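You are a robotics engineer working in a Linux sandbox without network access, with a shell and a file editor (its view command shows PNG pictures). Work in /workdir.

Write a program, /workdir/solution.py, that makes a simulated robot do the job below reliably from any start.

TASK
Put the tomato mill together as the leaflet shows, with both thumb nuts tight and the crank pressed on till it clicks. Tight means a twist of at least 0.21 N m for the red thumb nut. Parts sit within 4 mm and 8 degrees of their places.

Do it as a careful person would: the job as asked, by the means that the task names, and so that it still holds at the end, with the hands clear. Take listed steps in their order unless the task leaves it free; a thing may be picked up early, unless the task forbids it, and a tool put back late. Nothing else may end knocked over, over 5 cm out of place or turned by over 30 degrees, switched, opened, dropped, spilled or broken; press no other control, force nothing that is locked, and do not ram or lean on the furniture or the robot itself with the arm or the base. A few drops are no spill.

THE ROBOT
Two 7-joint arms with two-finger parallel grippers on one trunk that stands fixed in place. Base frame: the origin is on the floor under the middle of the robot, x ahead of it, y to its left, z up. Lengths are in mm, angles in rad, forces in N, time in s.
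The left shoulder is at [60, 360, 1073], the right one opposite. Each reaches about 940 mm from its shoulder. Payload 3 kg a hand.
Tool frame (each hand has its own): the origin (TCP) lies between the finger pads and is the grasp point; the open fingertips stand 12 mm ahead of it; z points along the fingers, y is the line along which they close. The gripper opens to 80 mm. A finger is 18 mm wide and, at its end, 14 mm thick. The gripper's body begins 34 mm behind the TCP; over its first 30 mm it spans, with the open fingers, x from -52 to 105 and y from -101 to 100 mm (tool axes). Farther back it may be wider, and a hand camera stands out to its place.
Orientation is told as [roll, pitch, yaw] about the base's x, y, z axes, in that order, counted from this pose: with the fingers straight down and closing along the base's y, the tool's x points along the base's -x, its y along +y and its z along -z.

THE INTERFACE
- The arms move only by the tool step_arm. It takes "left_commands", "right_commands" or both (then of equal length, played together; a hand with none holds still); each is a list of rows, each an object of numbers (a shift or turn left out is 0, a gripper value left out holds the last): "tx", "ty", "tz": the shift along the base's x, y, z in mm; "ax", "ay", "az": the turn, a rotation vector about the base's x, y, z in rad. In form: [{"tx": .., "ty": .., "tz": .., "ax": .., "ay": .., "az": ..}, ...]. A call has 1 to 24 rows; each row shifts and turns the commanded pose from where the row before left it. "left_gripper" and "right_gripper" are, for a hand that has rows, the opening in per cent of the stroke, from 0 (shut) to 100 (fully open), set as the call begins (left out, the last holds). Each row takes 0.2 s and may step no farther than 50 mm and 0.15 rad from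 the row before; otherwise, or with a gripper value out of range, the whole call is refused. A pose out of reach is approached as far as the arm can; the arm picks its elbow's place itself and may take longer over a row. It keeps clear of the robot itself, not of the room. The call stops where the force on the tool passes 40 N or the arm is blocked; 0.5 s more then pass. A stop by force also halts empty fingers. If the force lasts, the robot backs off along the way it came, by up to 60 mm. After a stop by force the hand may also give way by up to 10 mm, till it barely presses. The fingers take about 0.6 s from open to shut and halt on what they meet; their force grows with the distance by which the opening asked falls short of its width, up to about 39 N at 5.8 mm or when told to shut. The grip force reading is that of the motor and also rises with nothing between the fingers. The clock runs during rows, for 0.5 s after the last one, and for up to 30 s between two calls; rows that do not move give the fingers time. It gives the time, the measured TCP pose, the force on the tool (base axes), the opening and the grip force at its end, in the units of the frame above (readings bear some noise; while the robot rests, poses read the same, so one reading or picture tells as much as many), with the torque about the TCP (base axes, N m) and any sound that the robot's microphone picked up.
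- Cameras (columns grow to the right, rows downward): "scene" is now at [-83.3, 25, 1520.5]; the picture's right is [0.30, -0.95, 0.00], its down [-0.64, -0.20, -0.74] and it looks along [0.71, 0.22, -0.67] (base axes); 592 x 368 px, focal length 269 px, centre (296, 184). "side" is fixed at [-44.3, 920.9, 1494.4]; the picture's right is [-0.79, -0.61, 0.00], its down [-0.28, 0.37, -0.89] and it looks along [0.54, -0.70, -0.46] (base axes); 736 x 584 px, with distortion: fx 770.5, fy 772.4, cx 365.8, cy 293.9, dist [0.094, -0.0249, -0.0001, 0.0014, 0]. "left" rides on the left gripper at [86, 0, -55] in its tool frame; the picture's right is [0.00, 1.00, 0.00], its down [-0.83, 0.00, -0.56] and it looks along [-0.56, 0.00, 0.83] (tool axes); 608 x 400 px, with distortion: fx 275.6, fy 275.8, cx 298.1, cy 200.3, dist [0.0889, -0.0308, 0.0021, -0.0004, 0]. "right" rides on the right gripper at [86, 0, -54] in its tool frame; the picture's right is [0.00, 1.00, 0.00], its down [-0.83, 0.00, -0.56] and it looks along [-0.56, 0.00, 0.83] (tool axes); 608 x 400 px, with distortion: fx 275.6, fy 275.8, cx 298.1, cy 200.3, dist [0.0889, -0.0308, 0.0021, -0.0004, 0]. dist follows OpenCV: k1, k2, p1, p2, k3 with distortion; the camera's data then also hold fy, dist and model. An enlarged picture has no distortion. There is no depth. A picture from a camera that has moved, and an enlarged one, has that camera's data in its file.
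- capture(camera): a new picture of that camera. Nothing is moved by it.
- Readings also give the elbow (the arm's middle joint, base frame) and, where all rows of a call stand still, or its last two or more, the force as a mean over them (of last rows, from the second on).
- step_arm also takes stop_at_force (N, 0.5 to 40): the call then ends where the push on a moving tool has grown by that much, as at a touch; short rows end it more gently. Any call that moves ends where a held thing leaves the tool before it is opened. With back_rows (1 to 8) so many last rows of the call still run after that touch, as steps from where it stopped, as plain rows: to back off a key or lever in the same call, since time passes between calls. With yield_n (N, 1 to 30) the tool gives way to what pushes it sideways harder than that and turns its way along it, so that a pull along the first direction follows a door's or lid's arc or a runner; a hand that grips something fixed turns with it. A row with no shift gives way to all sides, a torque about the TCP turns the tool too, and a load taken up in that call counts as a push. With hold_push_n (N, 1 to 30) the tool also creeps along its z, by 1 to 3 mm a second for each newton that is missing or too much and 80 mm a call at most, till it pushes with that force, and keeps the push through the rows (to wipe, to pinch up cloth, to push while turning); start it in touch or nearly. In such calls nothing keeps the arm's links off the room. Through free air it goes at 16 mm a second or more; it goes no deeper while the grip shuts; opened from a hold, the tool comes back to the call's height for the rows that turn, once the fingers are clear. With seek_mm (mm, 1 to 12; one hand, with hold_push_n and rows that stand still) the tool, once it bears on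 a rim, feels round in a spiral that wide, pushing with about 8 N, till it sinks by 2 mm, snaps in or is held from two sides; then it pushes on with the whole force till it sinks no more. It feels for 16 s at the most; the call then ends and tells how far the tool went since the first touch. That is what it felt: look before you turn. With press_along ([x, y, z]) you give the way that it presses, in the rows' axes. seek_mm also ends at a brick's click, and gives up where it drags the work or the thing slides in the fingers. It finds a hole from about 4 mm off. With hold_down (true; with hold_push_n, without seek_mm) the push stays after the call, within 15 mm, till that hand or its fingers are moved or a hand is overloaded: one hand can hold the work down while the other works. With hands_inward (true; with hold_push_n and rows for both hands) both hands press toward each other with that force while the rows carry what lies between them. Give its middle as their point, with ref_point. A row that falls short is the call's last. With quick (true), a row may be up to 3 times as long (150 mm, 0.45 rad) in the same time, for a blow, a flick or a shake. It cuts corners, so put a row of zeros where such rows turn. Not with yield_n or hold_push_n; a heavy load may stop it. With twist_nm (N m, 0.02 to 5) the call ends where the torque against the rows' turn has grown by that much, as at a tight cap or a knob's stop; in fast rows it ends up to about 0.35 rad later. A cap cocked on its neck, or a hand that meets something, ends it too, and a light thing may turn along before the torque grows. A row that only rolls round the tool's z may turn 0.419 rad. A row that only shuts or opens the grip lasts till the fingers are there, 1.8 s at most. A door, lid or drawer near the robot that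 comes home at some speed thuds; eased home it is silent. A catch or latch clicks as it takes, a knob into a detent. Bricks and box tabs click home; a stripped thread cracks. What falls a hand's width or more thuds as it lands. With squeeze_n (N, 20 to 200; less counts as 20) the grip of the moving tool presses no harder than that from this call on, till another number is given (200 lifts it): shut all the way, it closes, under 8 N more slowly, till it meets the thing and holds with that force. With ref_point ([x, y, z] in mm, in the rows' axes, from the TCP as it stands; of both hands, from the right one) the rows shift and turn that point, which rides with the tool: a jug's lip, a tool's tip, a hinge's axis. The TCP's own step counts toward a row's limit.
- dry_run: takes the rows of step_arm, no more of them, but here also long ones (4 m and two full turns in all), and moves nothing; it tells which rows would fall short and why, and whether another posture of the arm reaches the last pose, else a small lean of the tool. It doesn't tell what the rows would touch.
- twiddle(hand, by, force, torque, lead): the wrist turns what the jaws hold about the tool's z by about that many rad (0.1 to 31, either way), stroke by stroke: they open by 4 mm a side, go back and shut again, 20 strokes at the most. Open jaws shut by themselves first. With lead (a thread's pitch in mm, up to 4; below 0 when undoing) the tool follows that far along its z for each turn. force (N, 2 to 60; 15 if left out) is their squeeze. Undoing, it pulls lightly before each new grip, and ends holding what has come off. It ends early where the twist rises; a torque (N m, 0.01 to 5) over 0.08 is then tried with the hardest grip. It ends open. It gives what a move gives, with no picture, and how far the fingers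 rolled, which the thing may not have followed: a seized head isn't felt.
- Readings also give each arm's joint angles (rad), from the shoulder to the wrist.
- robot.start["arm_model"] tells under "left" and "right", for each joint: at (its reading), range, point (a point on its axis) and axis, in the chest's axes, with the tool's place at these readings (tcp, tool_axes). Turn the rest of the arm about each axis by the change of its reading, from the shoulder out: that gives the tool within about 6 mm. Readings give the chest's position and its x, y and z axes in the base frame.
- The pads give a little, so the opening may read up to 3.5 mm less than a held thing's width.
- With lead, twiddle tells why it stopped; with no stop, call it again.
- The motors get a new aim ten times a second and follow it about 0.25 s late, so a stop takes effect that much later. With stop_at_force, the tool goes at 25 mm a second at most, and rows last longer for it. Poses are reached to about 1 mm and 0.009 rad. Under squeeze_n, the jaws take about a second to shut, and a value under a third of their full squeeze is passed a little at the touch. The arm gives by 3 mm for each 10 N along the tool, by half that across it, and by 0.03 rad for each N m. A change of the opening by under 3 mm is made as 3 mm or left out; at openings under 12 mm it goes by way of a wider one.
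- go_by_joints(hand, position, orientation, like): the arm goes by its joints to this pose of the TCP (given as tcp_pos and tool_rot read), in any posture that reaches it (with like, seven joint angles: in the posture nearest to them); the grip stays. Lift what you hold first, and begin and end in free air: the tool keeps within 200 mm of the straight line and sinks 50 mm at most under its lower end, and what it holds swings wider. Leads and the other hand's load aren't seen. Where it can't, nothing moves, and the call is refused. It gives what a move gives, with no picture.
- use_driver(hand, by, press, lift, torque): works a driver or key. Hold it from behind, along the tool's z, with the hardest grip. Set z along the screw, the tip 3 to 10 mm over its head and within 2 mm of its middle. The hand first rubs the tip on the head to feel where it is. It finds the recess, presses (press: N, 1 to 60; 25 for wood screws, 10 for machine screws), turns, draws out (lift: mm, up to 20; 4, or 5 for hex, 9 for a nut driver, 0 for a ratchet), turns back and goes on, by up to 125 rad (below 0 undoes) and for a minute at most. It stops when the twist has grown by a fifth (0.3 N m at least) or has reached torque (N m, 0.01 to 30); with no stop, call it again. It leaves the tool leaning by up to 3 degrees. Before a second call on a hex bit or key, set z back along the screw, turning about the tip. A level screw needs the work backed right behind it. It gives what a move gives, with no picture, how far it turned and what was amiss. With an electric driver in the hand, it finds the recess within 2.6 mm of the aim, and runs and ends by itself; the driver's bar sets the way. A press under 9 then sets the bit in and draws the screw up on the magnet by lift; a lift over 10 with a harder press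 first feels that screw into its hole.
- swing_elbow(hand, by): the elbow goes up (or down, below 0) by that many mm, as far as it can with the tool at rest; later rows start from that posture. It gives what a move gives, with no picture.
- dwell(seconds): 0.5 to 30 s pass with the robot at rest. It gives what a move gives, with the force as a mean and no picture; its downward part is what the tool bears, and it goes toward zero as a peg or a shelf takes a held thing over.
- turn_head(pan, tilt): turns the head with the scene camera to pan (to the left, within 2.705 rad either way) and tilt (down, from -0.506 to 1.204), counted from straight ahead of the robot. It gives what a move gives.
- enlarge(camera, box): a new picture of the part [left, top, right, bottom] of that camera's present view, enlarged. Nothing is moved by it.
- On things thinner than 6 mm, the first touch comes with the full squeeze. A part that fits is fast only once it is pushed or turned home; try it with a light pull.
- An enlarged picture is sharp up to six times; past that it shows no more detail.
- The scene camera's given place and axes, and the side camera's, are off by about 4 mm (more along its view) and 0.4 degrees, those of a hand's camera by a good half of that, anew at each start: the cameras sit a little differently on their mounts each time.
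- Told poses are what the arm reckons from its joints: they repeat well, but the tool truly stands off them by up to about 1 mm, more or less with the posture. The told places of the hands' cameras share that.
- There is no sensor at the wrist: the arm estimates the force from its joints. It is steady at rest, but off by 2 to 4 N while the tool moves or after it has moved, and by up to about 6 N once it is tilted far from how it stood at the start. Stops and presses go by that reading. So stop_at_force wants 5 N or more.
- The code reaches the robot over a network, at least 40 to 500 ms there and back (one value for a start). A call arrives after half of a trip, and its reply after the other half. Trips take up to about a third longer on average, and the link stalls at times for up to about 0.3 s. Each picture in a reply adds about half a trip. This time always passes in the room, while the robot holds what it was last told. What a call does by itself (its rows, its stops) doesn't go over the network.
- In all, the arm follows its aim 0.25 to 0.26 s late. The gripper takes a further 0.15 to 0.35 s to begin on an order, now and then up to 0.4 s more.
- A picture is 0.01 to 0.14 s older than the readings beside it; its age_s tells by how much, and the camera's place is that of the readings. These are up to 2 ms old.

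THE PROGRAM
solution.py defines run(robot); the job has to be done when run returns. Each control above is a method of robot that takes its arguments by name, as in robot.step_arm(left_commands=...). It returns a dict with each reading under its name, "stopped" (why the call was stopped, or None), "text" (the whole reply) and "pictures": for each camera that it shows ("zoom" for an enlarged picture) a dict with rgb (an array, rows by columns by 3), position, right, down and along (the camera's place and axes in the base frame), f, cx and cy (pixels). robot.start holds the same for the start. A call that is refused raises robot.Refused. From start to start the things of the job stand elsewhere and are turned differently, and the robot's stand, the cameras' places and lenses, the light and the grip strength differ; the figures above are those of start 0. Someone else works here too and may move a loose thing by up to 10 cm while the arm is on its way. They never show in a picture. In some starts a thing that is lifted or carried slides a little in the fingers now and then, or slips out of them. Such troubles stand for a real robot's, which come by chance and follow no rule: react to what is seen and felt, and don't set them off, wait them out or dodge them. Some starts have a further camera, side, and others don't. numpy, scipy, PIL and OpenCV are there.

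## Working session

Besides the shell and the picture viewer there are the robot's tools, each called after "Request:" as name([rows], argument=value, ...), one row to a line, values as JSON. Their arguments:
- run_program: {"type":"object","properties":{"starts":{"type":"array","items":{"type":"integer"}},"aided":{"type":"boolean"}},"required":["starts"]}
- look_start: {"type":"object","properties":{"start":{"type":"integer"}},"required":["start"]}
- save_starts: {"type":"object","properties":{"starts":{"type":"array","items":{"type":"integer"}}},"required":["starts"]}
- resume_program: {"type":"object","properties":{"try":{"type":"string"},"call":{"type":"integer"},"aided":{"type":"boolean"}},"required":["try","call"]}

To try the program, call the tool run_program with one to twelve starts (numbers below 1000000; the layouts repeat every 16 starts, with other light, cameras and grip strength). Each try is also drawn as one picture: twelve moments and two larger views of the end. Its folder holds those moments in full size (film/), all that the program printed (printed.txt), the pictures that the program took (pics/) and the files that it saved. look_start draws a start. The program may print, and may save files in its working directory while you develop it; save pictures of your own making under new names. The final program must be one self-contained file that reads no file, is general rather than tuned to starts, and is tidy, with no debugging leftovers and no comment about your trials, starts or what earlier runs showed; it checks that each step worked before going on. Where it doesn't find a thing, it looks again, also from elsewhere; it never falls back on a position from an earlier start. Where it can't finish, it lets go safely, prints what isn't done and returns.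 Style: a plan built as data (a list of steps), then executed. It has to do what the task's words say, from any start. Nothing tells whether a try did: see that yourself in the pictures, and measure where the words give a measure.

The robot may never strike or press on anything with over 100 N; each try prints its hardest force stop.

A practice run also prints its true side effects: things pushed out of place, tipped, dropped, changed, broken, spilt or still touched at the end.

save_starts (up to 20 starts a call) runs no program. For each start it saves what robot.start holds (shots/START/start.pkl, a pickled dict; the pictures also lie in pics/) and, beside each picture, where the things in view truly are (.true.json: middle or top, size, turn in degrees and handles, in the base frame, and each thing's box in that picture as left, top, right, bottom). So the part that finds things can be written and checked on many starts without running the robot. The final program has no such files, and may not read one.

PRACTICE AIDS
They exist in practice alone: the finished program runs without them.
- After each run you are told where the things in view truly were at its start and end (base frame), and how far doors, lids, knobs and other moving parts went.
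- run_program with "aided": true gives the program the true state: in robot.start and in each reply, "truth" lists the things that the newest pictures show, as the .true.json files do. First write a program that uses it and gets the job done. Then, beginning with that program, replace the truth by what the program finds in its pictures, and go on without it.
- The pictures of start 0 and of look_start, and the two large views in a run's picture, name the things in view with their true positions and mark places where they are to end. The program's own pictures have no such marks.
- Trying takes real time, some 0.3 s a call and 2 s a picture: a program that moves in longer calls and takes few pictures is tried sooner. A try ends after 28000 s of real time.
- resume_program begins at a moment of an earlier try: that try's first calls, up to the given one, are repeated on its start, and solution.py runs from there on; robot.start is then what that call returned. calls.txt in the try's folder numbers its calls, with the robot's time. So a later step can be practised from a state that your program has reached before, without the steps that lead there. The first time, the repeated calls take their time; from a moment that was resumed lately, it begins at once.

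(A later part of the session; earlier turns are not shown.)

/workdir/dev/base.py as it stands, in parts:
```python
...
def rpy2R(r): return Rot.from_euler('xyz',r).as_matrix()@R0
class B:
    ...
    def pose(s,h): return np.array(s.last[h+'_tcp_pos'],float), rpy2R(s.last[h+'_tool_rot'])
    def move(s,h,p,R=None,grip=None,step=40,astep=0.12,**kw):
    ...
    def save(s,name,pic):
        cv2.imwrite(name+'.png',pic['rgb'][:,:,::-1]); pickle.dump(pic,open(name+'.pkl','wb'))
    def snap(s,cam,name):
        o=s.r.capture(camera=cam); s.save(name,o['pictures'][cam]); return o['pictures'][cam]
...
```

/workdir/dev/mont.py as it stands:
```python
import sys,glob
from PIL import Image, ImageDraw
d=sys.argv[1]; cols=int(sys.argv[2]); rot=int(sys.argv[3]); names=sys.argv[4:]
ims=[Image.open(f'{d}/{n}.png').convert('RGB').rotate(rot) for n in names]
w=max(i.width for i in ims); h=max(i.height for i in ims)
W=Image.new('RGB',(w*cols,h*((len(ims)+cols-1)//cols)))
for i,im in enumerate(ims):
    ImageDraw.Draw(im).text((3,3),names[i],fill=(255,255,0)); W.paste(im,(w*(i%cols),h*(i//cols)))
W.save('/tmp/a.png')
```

Request:
run_program(starts=[13])

```text
start 13: the program ran to its end; ended at 91 s after 76 calls; force stops 0; side effects: none; picture: runs/004_start13/film.png
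truly, at the start (base frame, mm): tomato mill bowl middle [551.0, -20.0, 829.0], turned -90.0 degrees; sieve disc middle [399.0, 282.0, 763.0], turned 63.0 degrees; mill rotor middle [710.0, 337.0, 797.0], turned -162.0 degrees; short spring middle [584.0, 390.0, 771.0], turned -141.0 degrees; cross bar middle [645.0, -320.0, 764.0], turned -90.0 degrees; bearing bush middle [344.0, 165.0, 747.0], turned -177.0 degrees; red thumb nut middle [573.0, -210.0, 762.0], turned 135.0 degrees; red thumb nut middle [387.0, -199.0, 762.0], turned -171.0 degrees; mill crank middle [466.0, -370.0, 767.0], turned -54.0 degrees; grey prep board middle [545.0, -20.0, 754.0], turned -90.0 degrees
truly, at the end (base frame, mm): tomato mill bowl middle [551.0, -20.0, 829.0], turned -90.0 degrees; sieve disc middle [399.0, 282.0, 763.0], turned 63.0 degrees; mill rotor middle [710.0, 337.0, 797.0], turned -162.0 degrees; short spring middle [584.0, 390.0, 771.0], turned -141.0 degrees; cross bar middle [645.0, -320.0, 764.0], turned -90.0 degrees; bearing bush middle [344.0, 165.0, 747.0], turned -177.0 degrees; red thumb nut middle [573.0, -210.0, 762.0], turned 135.0 degrees; red thumb nut middle [387.0, -199.0, 762.0], turned -171.0 degrees; mill crank middle [466.0, -370.0, 767.0], turned -54.0 degrees
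0 [609.7, -20.6, 1079.0] [0.0, 0.499, -0.002] [302.1, -259.2, 1266.9] [0.307, 0.686, 0.276, 1.042, 0.089, 1.862, 0.571]
1 [596.8, -0.5, 1079.2] [0.0, 0.501, 1.201] [279.0, -218.0, 1270.1] [0.466, 0.681, 0.349, 1.058, -0.431, 1.892, -0.45]
2 [512.1, -20.9, 1064.1] [-0.002, -0.003, -0.005] [143.0, -303.9, 1384.1] [0.346, 0.059, 0.305, 2.016, -0.024, 1.066, 0.667]
3 [535.4, -75.2, 1064.7] [0.001, -0.002, 0.808] [138.0, -315.0, 1386.9] [0.272, 0.026, 0.269, 2.056, -0.005, 1.059, -0.265]
4 [587.8, -96.9, 1065.2] [0.007, 0.0, 1.571] [175.1, -312.9, 1375.1] [0.213, 0.138, 0.26, 1.913, -0.037, 1.101, -1.082]
5 [589.2, -210.8, 1024.0] [-0.01, -0.501, 1.567] [152.0, -346.9, 1386.2] [0.005, 0.035, 0.15, 2.201, 0.632, 0.916, -1.805]
6 [510.2, -304.9, 972.6] [0.004, -0.799, 1.304] [105.1, -364.0, 1395.8] [-0.105, -0.117, 0.007, 2.562, 1.105, 0.915, -2.213]
0 [489.8, -369.8, 936.3] [-0.002, 0.502, 0.0] [184.0, -383.9, 1374.0] [-0.511, 0.154, 0.501, 2.227, -0.077, 1.285, 0.044]
1 [374.3, -370.2, 911.7] [0.002, -0.199, 0.003] [-14.2, -217.2, 1357.0] [-0.67, -0.634, 0.922, 3.032, 1.016, 0.543, -0.703]
2 [433.1, -285.1, 911.1] [0.0, -0.197, -1.206] [4.9, -122.2, 1289.0] [-1.002, -0.85, 1.443, 2.723, 0.951, 0.829, 0.824]
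0 [361.0, 149.1, 906.9] [-0.002, 0.499, -0.803] [132.9, 307.0, 1387.0] [0.443, 0.024, 0.202, 2.468, -0.087, 1.145, -0.101]
1 [343.3, 234.3, 871.2] [0.004, -0.197, -1.566] [55.9, 367.1, 1399.0] [0.476, -0.276, -0.045, 3.032, 0.513, 0.339, -1.616]
2 [343.3, 340.9, 858.9] [0.0, -0.599, -1.569] [76.1, 386.0, 1397.8] [0.19, -0.206, -0.36, 2.965, 0.897, 0.688, -2.525]
0 [694.7, 337.2, 960.8] [-0.009, 0.297, -0.002] [298.1, 400.0, 1294.1] [-0.307, 0.592, 0.429, 1.525, -0.204, 1.374, 0.161]
1 [614.0, 337.3, 934.6] [0.001, -0.199, -0.003] [188.0, 377.9, 1372.9] [-0.424, 0.162, 0.457, 2.337, -0.173, 0.464, 0.164]
2 [527.7, 336.9, 903.2] [-0.003, -0.606, 0.01] [123.9, 604.2, 1281.1] [-1.646, 0.829, 1.482, 2.625, -2.009, 0.621, 1.424]
3 [655.2, 413.0, 935.0] [-0.004, -0.194, -1.007] [198.9, 616.1, 1221.0] [-1.356, 1.044, 1.414, 2.016, -1.033, 1.054, -0.511]
4 [654.7, 260.3, 935.4] [0.009, -0.197, 1.005] [262.1, 461.0, 1307.9] [-0.798, 0.621, 1.108, 1.99, -0.918, 1.007, 1.796]
5 [570.6, 223.1, 902.7] [-0.002, -0.604, 0.698] [198.0, 344.0, 1369.1] [-0.18, 0.199, 0.511, 2.375, -1.255, 0.63, 2.077]
```

```bash
cd /workdir; python3 dev/mont.py runs/004_start13 3 180 bowlR0z bowlR4z bowlR6z bowlR5a bowlR6a bowlR6b bush0z bush1z bush2z; cp /tmp/a.png /tmp/b.png;  python3 dev/mont.py runs/004_start13 3 180 rotor0z rotor1z rotor2z rotor3z rotor4z rotor5z crank0z crank1z crank2z
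```

```text
(no output)
```

View /tmp/b.png

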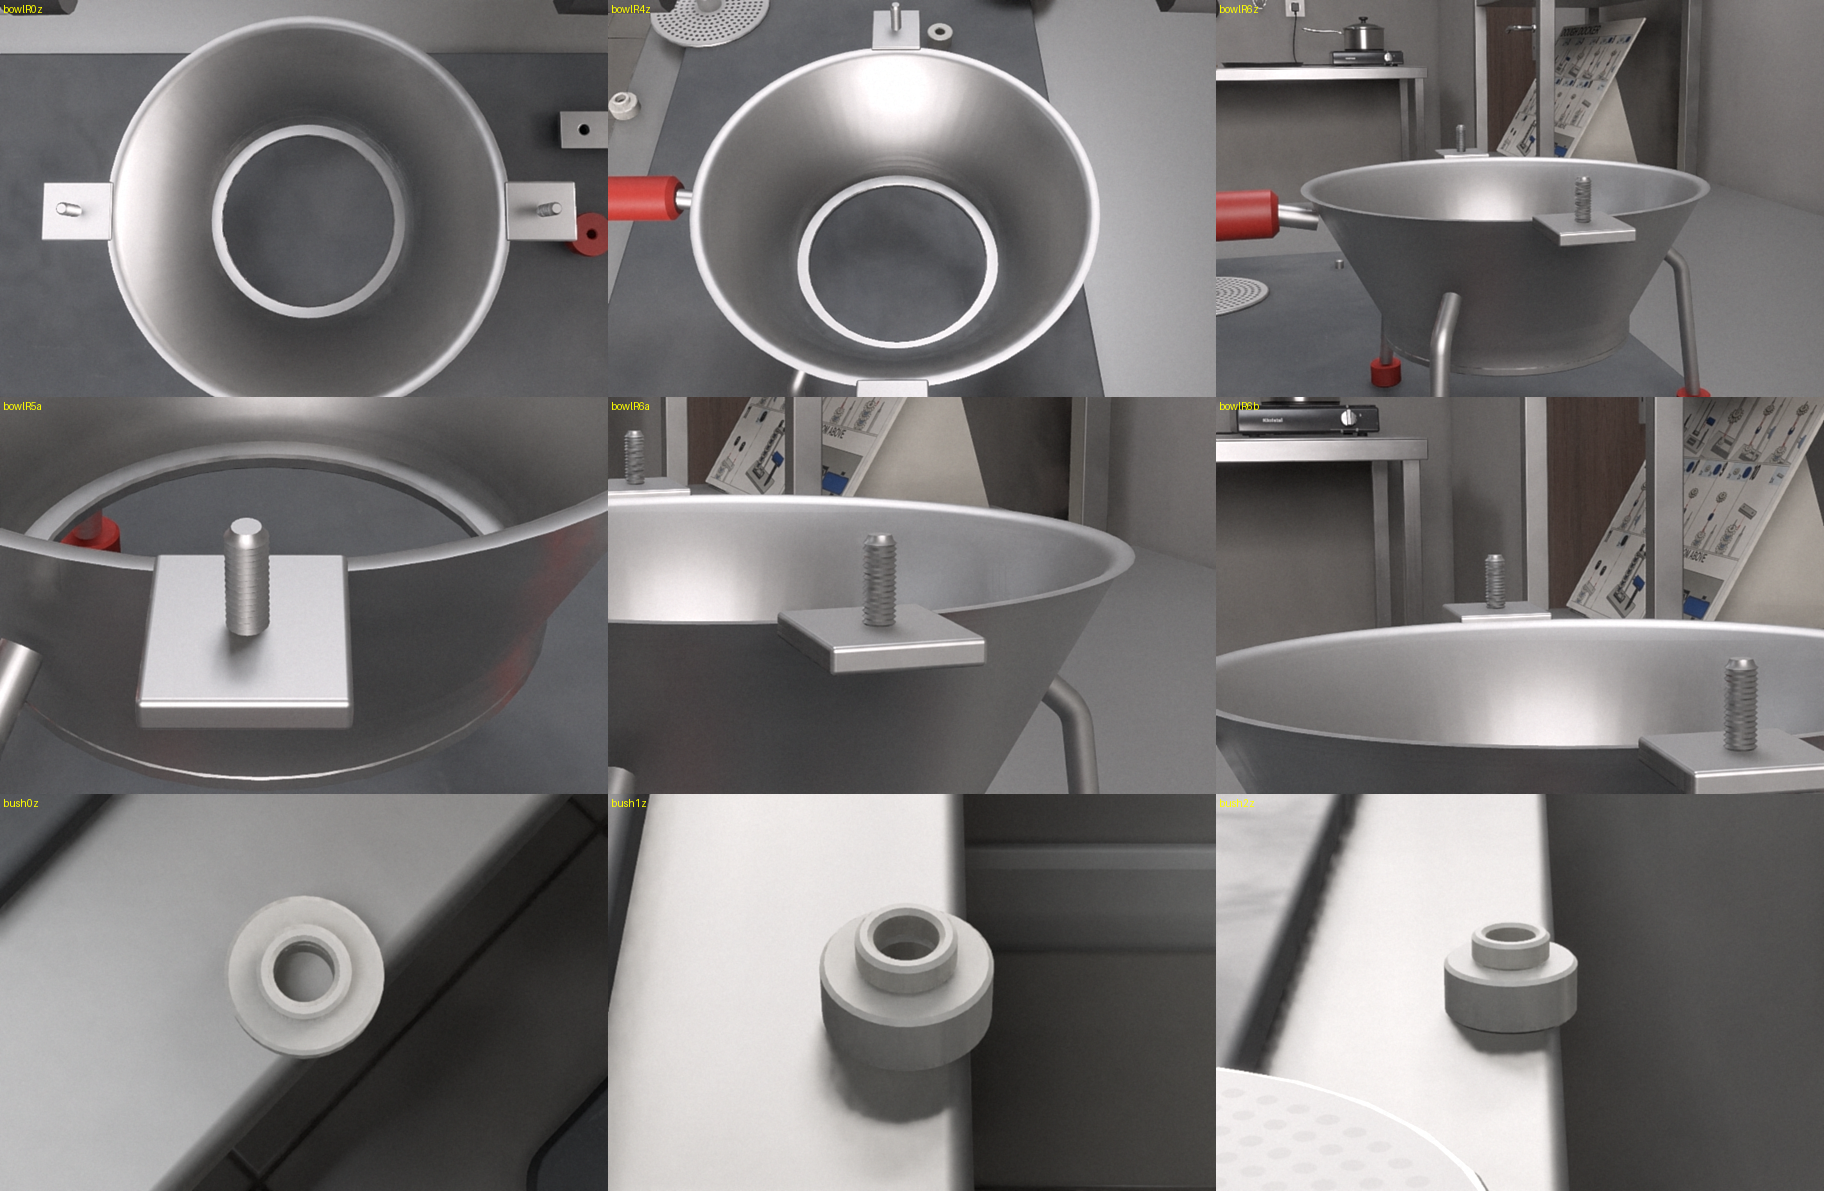

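View /tmp/a.png

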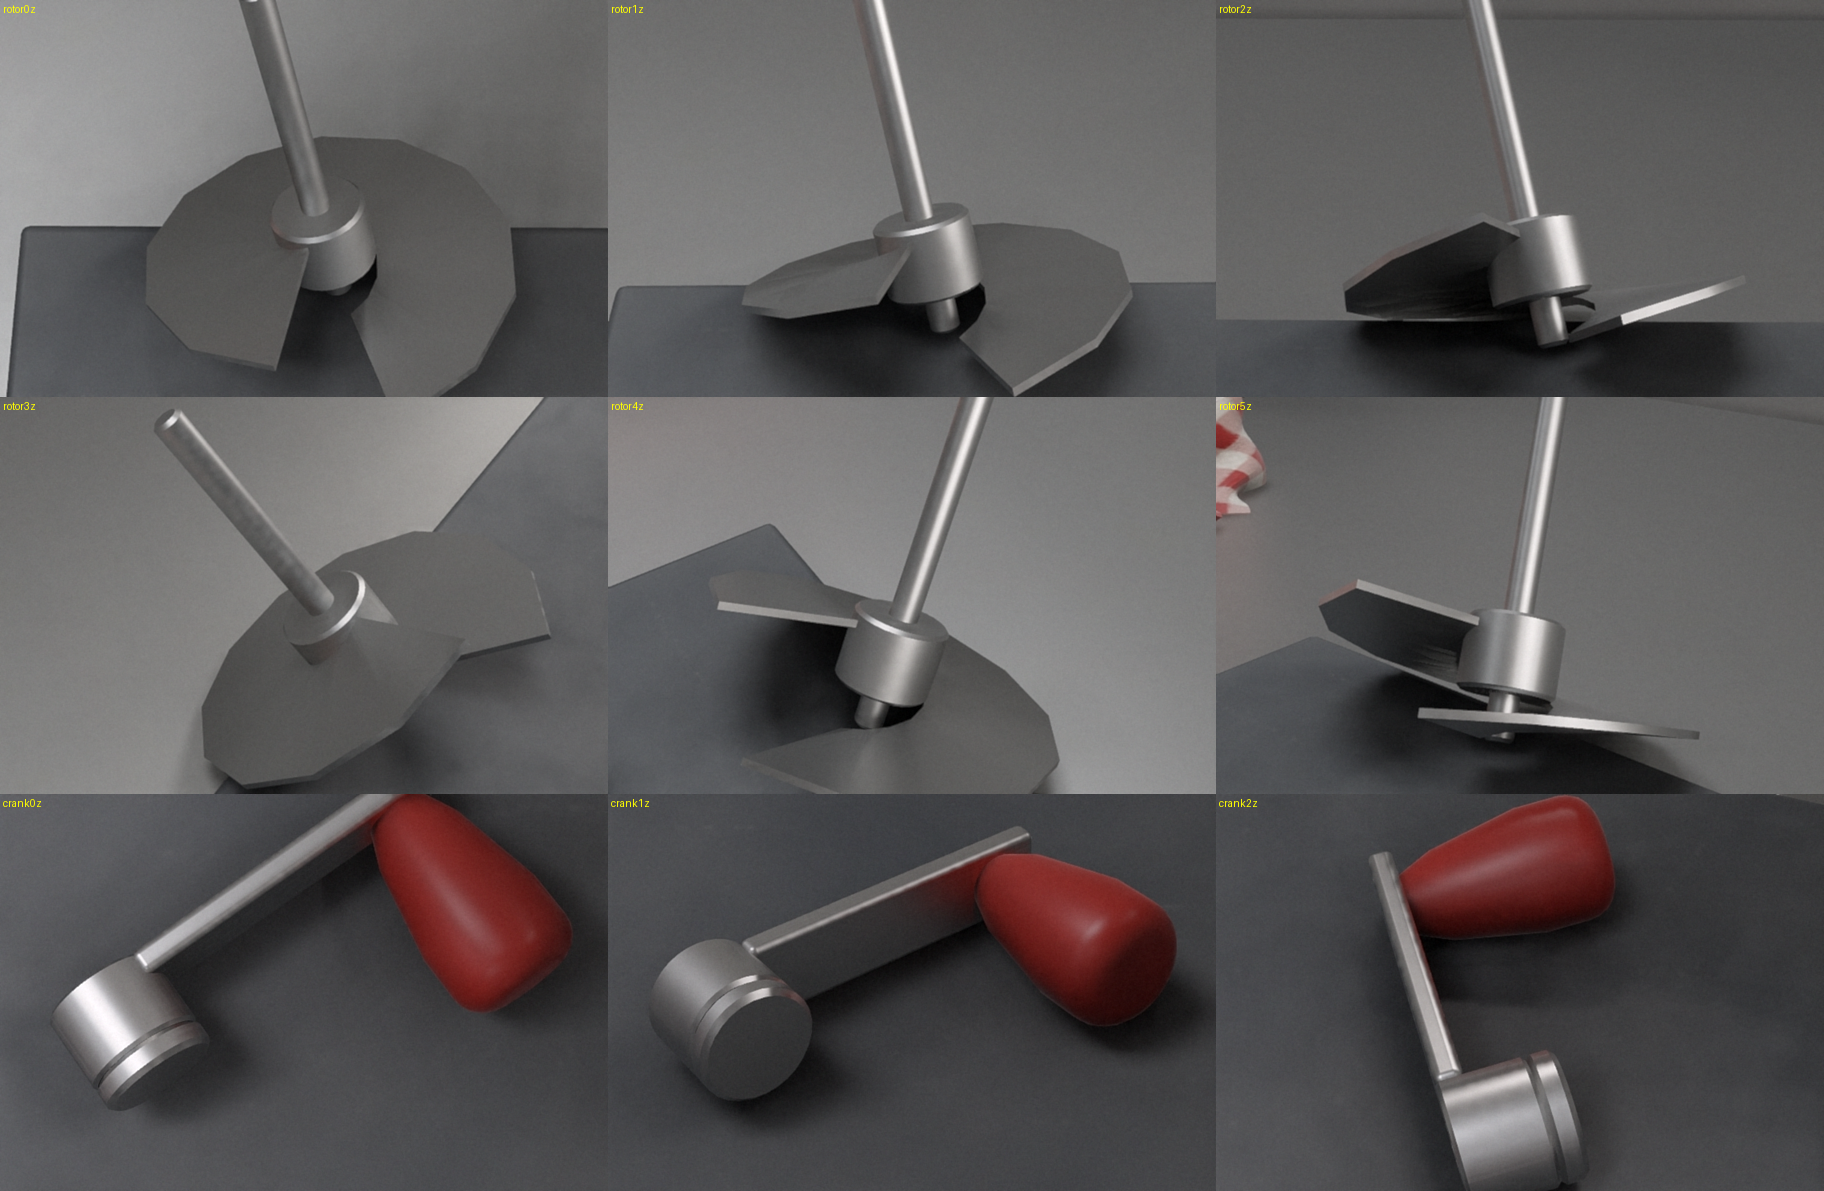

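```bash
cd /workdir; cat dev/base.py > solution.py; cat >> solution.py <<'E'
def run(robot):
    b=B(robot)
    b.move('left',[500,120,1000],rpy2R([0,0,0]))
    b.move('right',[500,-220,1000],rpy2R([0,-0.95,1.57]))
    b.snap('right','g0')
    o=robot.enlarge(camera='right',box=[174,100,434,270]); b.save('g0z',o['pictures']['zoom'])
    b.move('left',[500,120,1000],rpy2R([0,0,-1.57]))
    o=robot.enlarge(camera='right',box=[174,100,434,270]); b.save('g1z',o['pictures']['zoom'])
    o=robot.enlarge(camera='right',box=[245,120,355,195]); b.save('g2z',o['pictures']['zoom'])
    b.move('left',[500,120,1000],rpy2R([0,0,0]),grip=30)
    o=robot.enlarge(camera='right',box=[245,120,355,195]); b.save('g3z',o['pictures']['zoom'])
    o=robot.enlarge(camera='left',box=[200,260,400,400]); b.save('g4z',o['pictures']['zoom'])
    o=b.move('left',[500,120,1000],rpy2R([0,0,0]),grip=0); o=robot.dwell(seconds=1); print(o['text'])
    o=robot.enlarge(camera='left',box=[200,260,400,400]); b.save('g5z',o['pictures']['zoom'])
    b.move('right',[450,-330,1050],rpy2R([0,0,0]))
    T=np.array([600,100,980.]); R=rpy2R([0,0,0.3])
    for i in range(5):
        o=b.move('left',T,R); p,Rm=b.pose('left'); print(i,np.round(p-T,2),np.round(Rot.from_matrix(Rm@R.T).as_rotvec(),4),o['left_force'],o['time'])
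    for d in [0.2,0.2,0.2,0.2,-0.2,-0.2,-0.2,-0.2,-0.2,0.5,0.5]:
        o=robot.step_arm(left_commands=[{'tx':d,'ty':d,'tz':d}]); print(d,o['left_tcp_pos'],o['left_tool_rot'],o['left_force'],o['time'])
    for rows in ([{'tx':50}],[{'tx':100},{'tx':300}],[{'az':3.0},{'az':1.0}],[{'az':-3.0}],[{'ty':-400}]):
        o=robot.dry_run(left_commands=rows); print(rows,{k:v for k,v in o.items()})
    o=robot.go_by_joints(hand='left',position=[600,300,1000],orientation=[0,0,1.0]); print(o['text'])
E
```

```text
(no output)
```

Request:
run_program(starts=[13])

```text
start 13: the program ran to its end; ended at 43 s after 36 calls; force stops 0; side effects: none; picture: runs/005_start13/film.png
truly, at the start (base frame, mm): tomato mill bowl middle [551.0, -20.0, 829.0], turned -90.0 degrees; sieve disc middle [399.0, 282.0, 763.0], turned 63.0 degrees; mill rotor middle [710.0, 337.0, 797.0], turned -162.0 degrees; short spring middle [584.0, 390.0, 771.0], turned -141.0 degrees; cross bar middle [645.0, -320.0, 764.0], turned -90.0 degrees; bearing bush middle [344.0, 165.0, 747.0], turned -177.0 degrees; red thumb nut middle [573.0, -210.0, 762.0], turned 135.0 degrees; red thumb nut middle [387.0, -199.0, 762.0], turned -171.0 degrees; mill crank middle [466.0, -370.0, 767.0], turned -54.0 degrees; grey prep board middle [545.0, -20.0, 754.0], turned -90.0 degrees
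truly, at the end (base frame, mm): tomato mill bowl middle [551.0, -20.0, 829.0], turned -90.0 degrees; sieve disc middle [399.0, 282.0, 763.0], turned 63.0 degrees; mill rotor middle [710.0, 337.0, 797.0], turned -162.0 degrees; short spring middle [584.0, 390.0, 771.0], turned -141.0 degrees; cross bar middle [645.0, -320.0, 764.0], turned -90.0 degrees; bearing bush middle [344.0, 165.0, 747.0], turned -177.0 degrees; red thumb nut middle [573.0, -210.0, 762.0], turned 135.0 degrees; red thumb nut middle [387.0, -199.0, 762.0], turned -171.0 degrees; mill crank middle [466.0, -370.0, 767.0], turned -54.0 degrees; grey prep board middle [545.0, -20.0, 754.0], turned -90.0 degrees; checked napkin middle [748.0, 652.0, 761.0], its own corners [[856.0, 710.0, 741.0], [796.0, 573.0, 741.0], [774.0, 613.0, 769.0], [613.0, 760.0, 741.0]], 27% lying open
 -0.003, 0.304] [-0.5, 0.5, -0.2] 34.8
-0.2 [600.6, 99.5, 980.8] [-0.007, -0.003, 0.304] [-0.8, -0.2, 0.4] 35.8
-0.2 [600.6, 99.6, 980.9] [-0.007, -0.003, 0.304] [-0.8, -0.2, 0.4] 36.9
-0.2 [599.6, 99.4, 979.9] [-0.007, -0.003, 0.304] [-0.1, 1.0, 0.2] 37.9
0.5 [600.7, 99.5, 981.0] [-0.007, -0.003, 0.304] [-0.8, 0.1, -0.9] 38.9
0.5 [600.7, 100.7, 980.8] [-0.007, -0.003, 0.304] [-0.7, 0.0, -0.2] 39.9
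[{'tx': 50}] {'stopped': None, 'text': 'every row is in reach', 'every row is in reach': '', 'pictures': {}}
[{'tx': 100}, {'tx': 300}] {'stopped': None, 'text': 'left hand would fall short: row 2 (row 2: the arm is stretched; short by 185.0 mm and 0.0 rad; no clear posture reaches the last pose from here)', 'left hand would fall short': 'row 2 (row 2: the arm is stretched; short by 185.0 mm and 0.0 rad; no clear posture reaches the last pose from here)', 'pictures': {}}
[{'az': 3.0}, {'az': 1.0}] {'stopped': None, 'text': 'left hand would fall short: row 1, 2 (row 1: joint 7 at its end (1 is at the shoulder); short by 0.0 mm and 0.925 rad; another posture of the arm reaches the last pose)', 'left hand would fall short': 'row 1, 2 (row 1: joint 7 at its end (1 is at the shoulder); short by 0.0 mm and 0.925 rad; another posture of the arm reaches the last pose)', 'pictures': {}}
[{'az': -3.0}] {'stopped': None, 'text': 'every row is in reach', 'every row is in reach': '', 'pictures': {}}
[{'ty': -400}] {'stopped': None, 'text': 'left hand would fall short: row 1 (row 1: the arm is stretched; short by 75.0 mm and 0.0 rad; no clear posture reaches the last pose from here)', 'left hand would fall short': 'row 1 (row 1: the arm is stretched; short by 75.0 mm and 0.0 rad; no clear posture reaches the last pose from here)', 'pictures': {}}
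time: 43.3
left_tcp_pos: [599.5, 300.8, 999.7]
left_tool_rot: [0.002, 0.0, 1.0]
left_force: [-0.4, -0.1, 0.5]
left_wrist_torque: [0.16, 0.04, 0.32]
left_finger_gap: 0.0
left_finger_force: 32.7
left_joint angles: [0.18, 0.068, -0.072, 2.176, 0.005, 0.899, 1.105]
left_elbow: [163.1, 347.3, 1383.0]
right_tcp_pos: [450.7, -329.9, 1050.1]
right_tool_rot: [0.0, 0.007, -0.002]
right_force: [0.1, 1.0, -0.1]
right_wrist_torque: [-0.3, 0.02, -0.1]
right_finger_gap: 79.9
right_finger_force: 0.1
right_joint angles: [-0.103, -0.457, 0.173, 2.585, 0.089, 1.016, 0.007]
right_elbow: [-5.0, -339.0, 1391.9]
chest position: [-0.1, 0.1, 1073.0]
chest axes: [[1.0, 0.0002, -0.0001], [-0.0002, 1.0, 0.0], [0.0001, 0.0, 1.0]]
head pan, tilt: [-0.056, 0.864]
```

```bash
cd /workdir; grep -n "finger" runs/005_start13/printed.txt | head -4; grep -E "^[0-9-]" runs/005_start13/printed.txt; python3 dev/mont.py runs/005_start13 3 180 g0z g1z g2z g3z g4z g5z
```

```text
7:left_finger_gap: 0.0
8:left_finger_force: 33.2
16:right_finger_gap: 79.9
17:right_finger_force: 0.1
0 [ 0.  -0.5  0.2] [-0.004   0.0061  0.006 ] [-0.3, 0.3, 0.3] 24.7
1 [-0.1  0.7  0. ] [ 0.004  -0.0061 -0.005 ] [-0.9, -0.3, 0.2] 25.7
2 [ 0.  -0.5 -0.3] [-0.0053  0.0036  0.004 ] [-0.1, 0.0, 0.0] 26.7
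3 [ 0.1  0.7 -0.3] [ 0.0042  0.0034 -0.005 ] [-0.1, 0.6, -0.6] 27.7
4 [ 0.  -0.5  0.9] [-0.0058 -0.0049  0.004 ] [0.4, 0.2, -0.1] 28.7
0.2 [600.0, 99.6, 980.6] [-0.007, -0.003, 0.304] [0.5, 0.3, -0.1] 29.7
0.2 [600.0, 99.6, 980.7] [-0.007, -0.003, 0.304] [0.4, 0.3, -0.1] 30.7
0.2 [600.5, 100.4, 980.9] [-0.007, -0.003, 0.304] [-0.5, 0.7, -0.2] 31.8
0.2 [600.6, 100.4, 981.0] [-0.007, -0.003, 0.304] [-0.6, 0.5, -0.2] 32.8
-0.2 [600.6, 100.4, 980.9] [-0.007, -0.003, 0.304] [-0.5, 0.5, -0.2] 33.8
-0.2 [600.6, 100.4, 980.9] [-0.007, -0.003, 0.304] [-0.5, 0.5, -0.2] 34.8
-0.2 [600.6, 99.5, 980.8] [-0.007, -0.003, 0.304] [-0.8, -0.2, 0.4] 35.8
-0.2 [600.6, 99.6, 980.9] [-0.007, -0.003, 0.304] [-0.8, -0.2, 0.4] 36.9
-0.2 [599.6, 99.4, 979.9] [-0.007, -0.003, 0.304] [-0.1, 1.0, 0.2] 37.9
0.5 [600.7, 99.5, 981.0] [-0.007, -0.003, 0.304] [-0.8, 0.1, -0.9] 38.9
0.5 [600.7, 100.7, 980.8] [-0.007, -0.003, 0.304] [-0.7, 0.0, -0.2] 39.9
```

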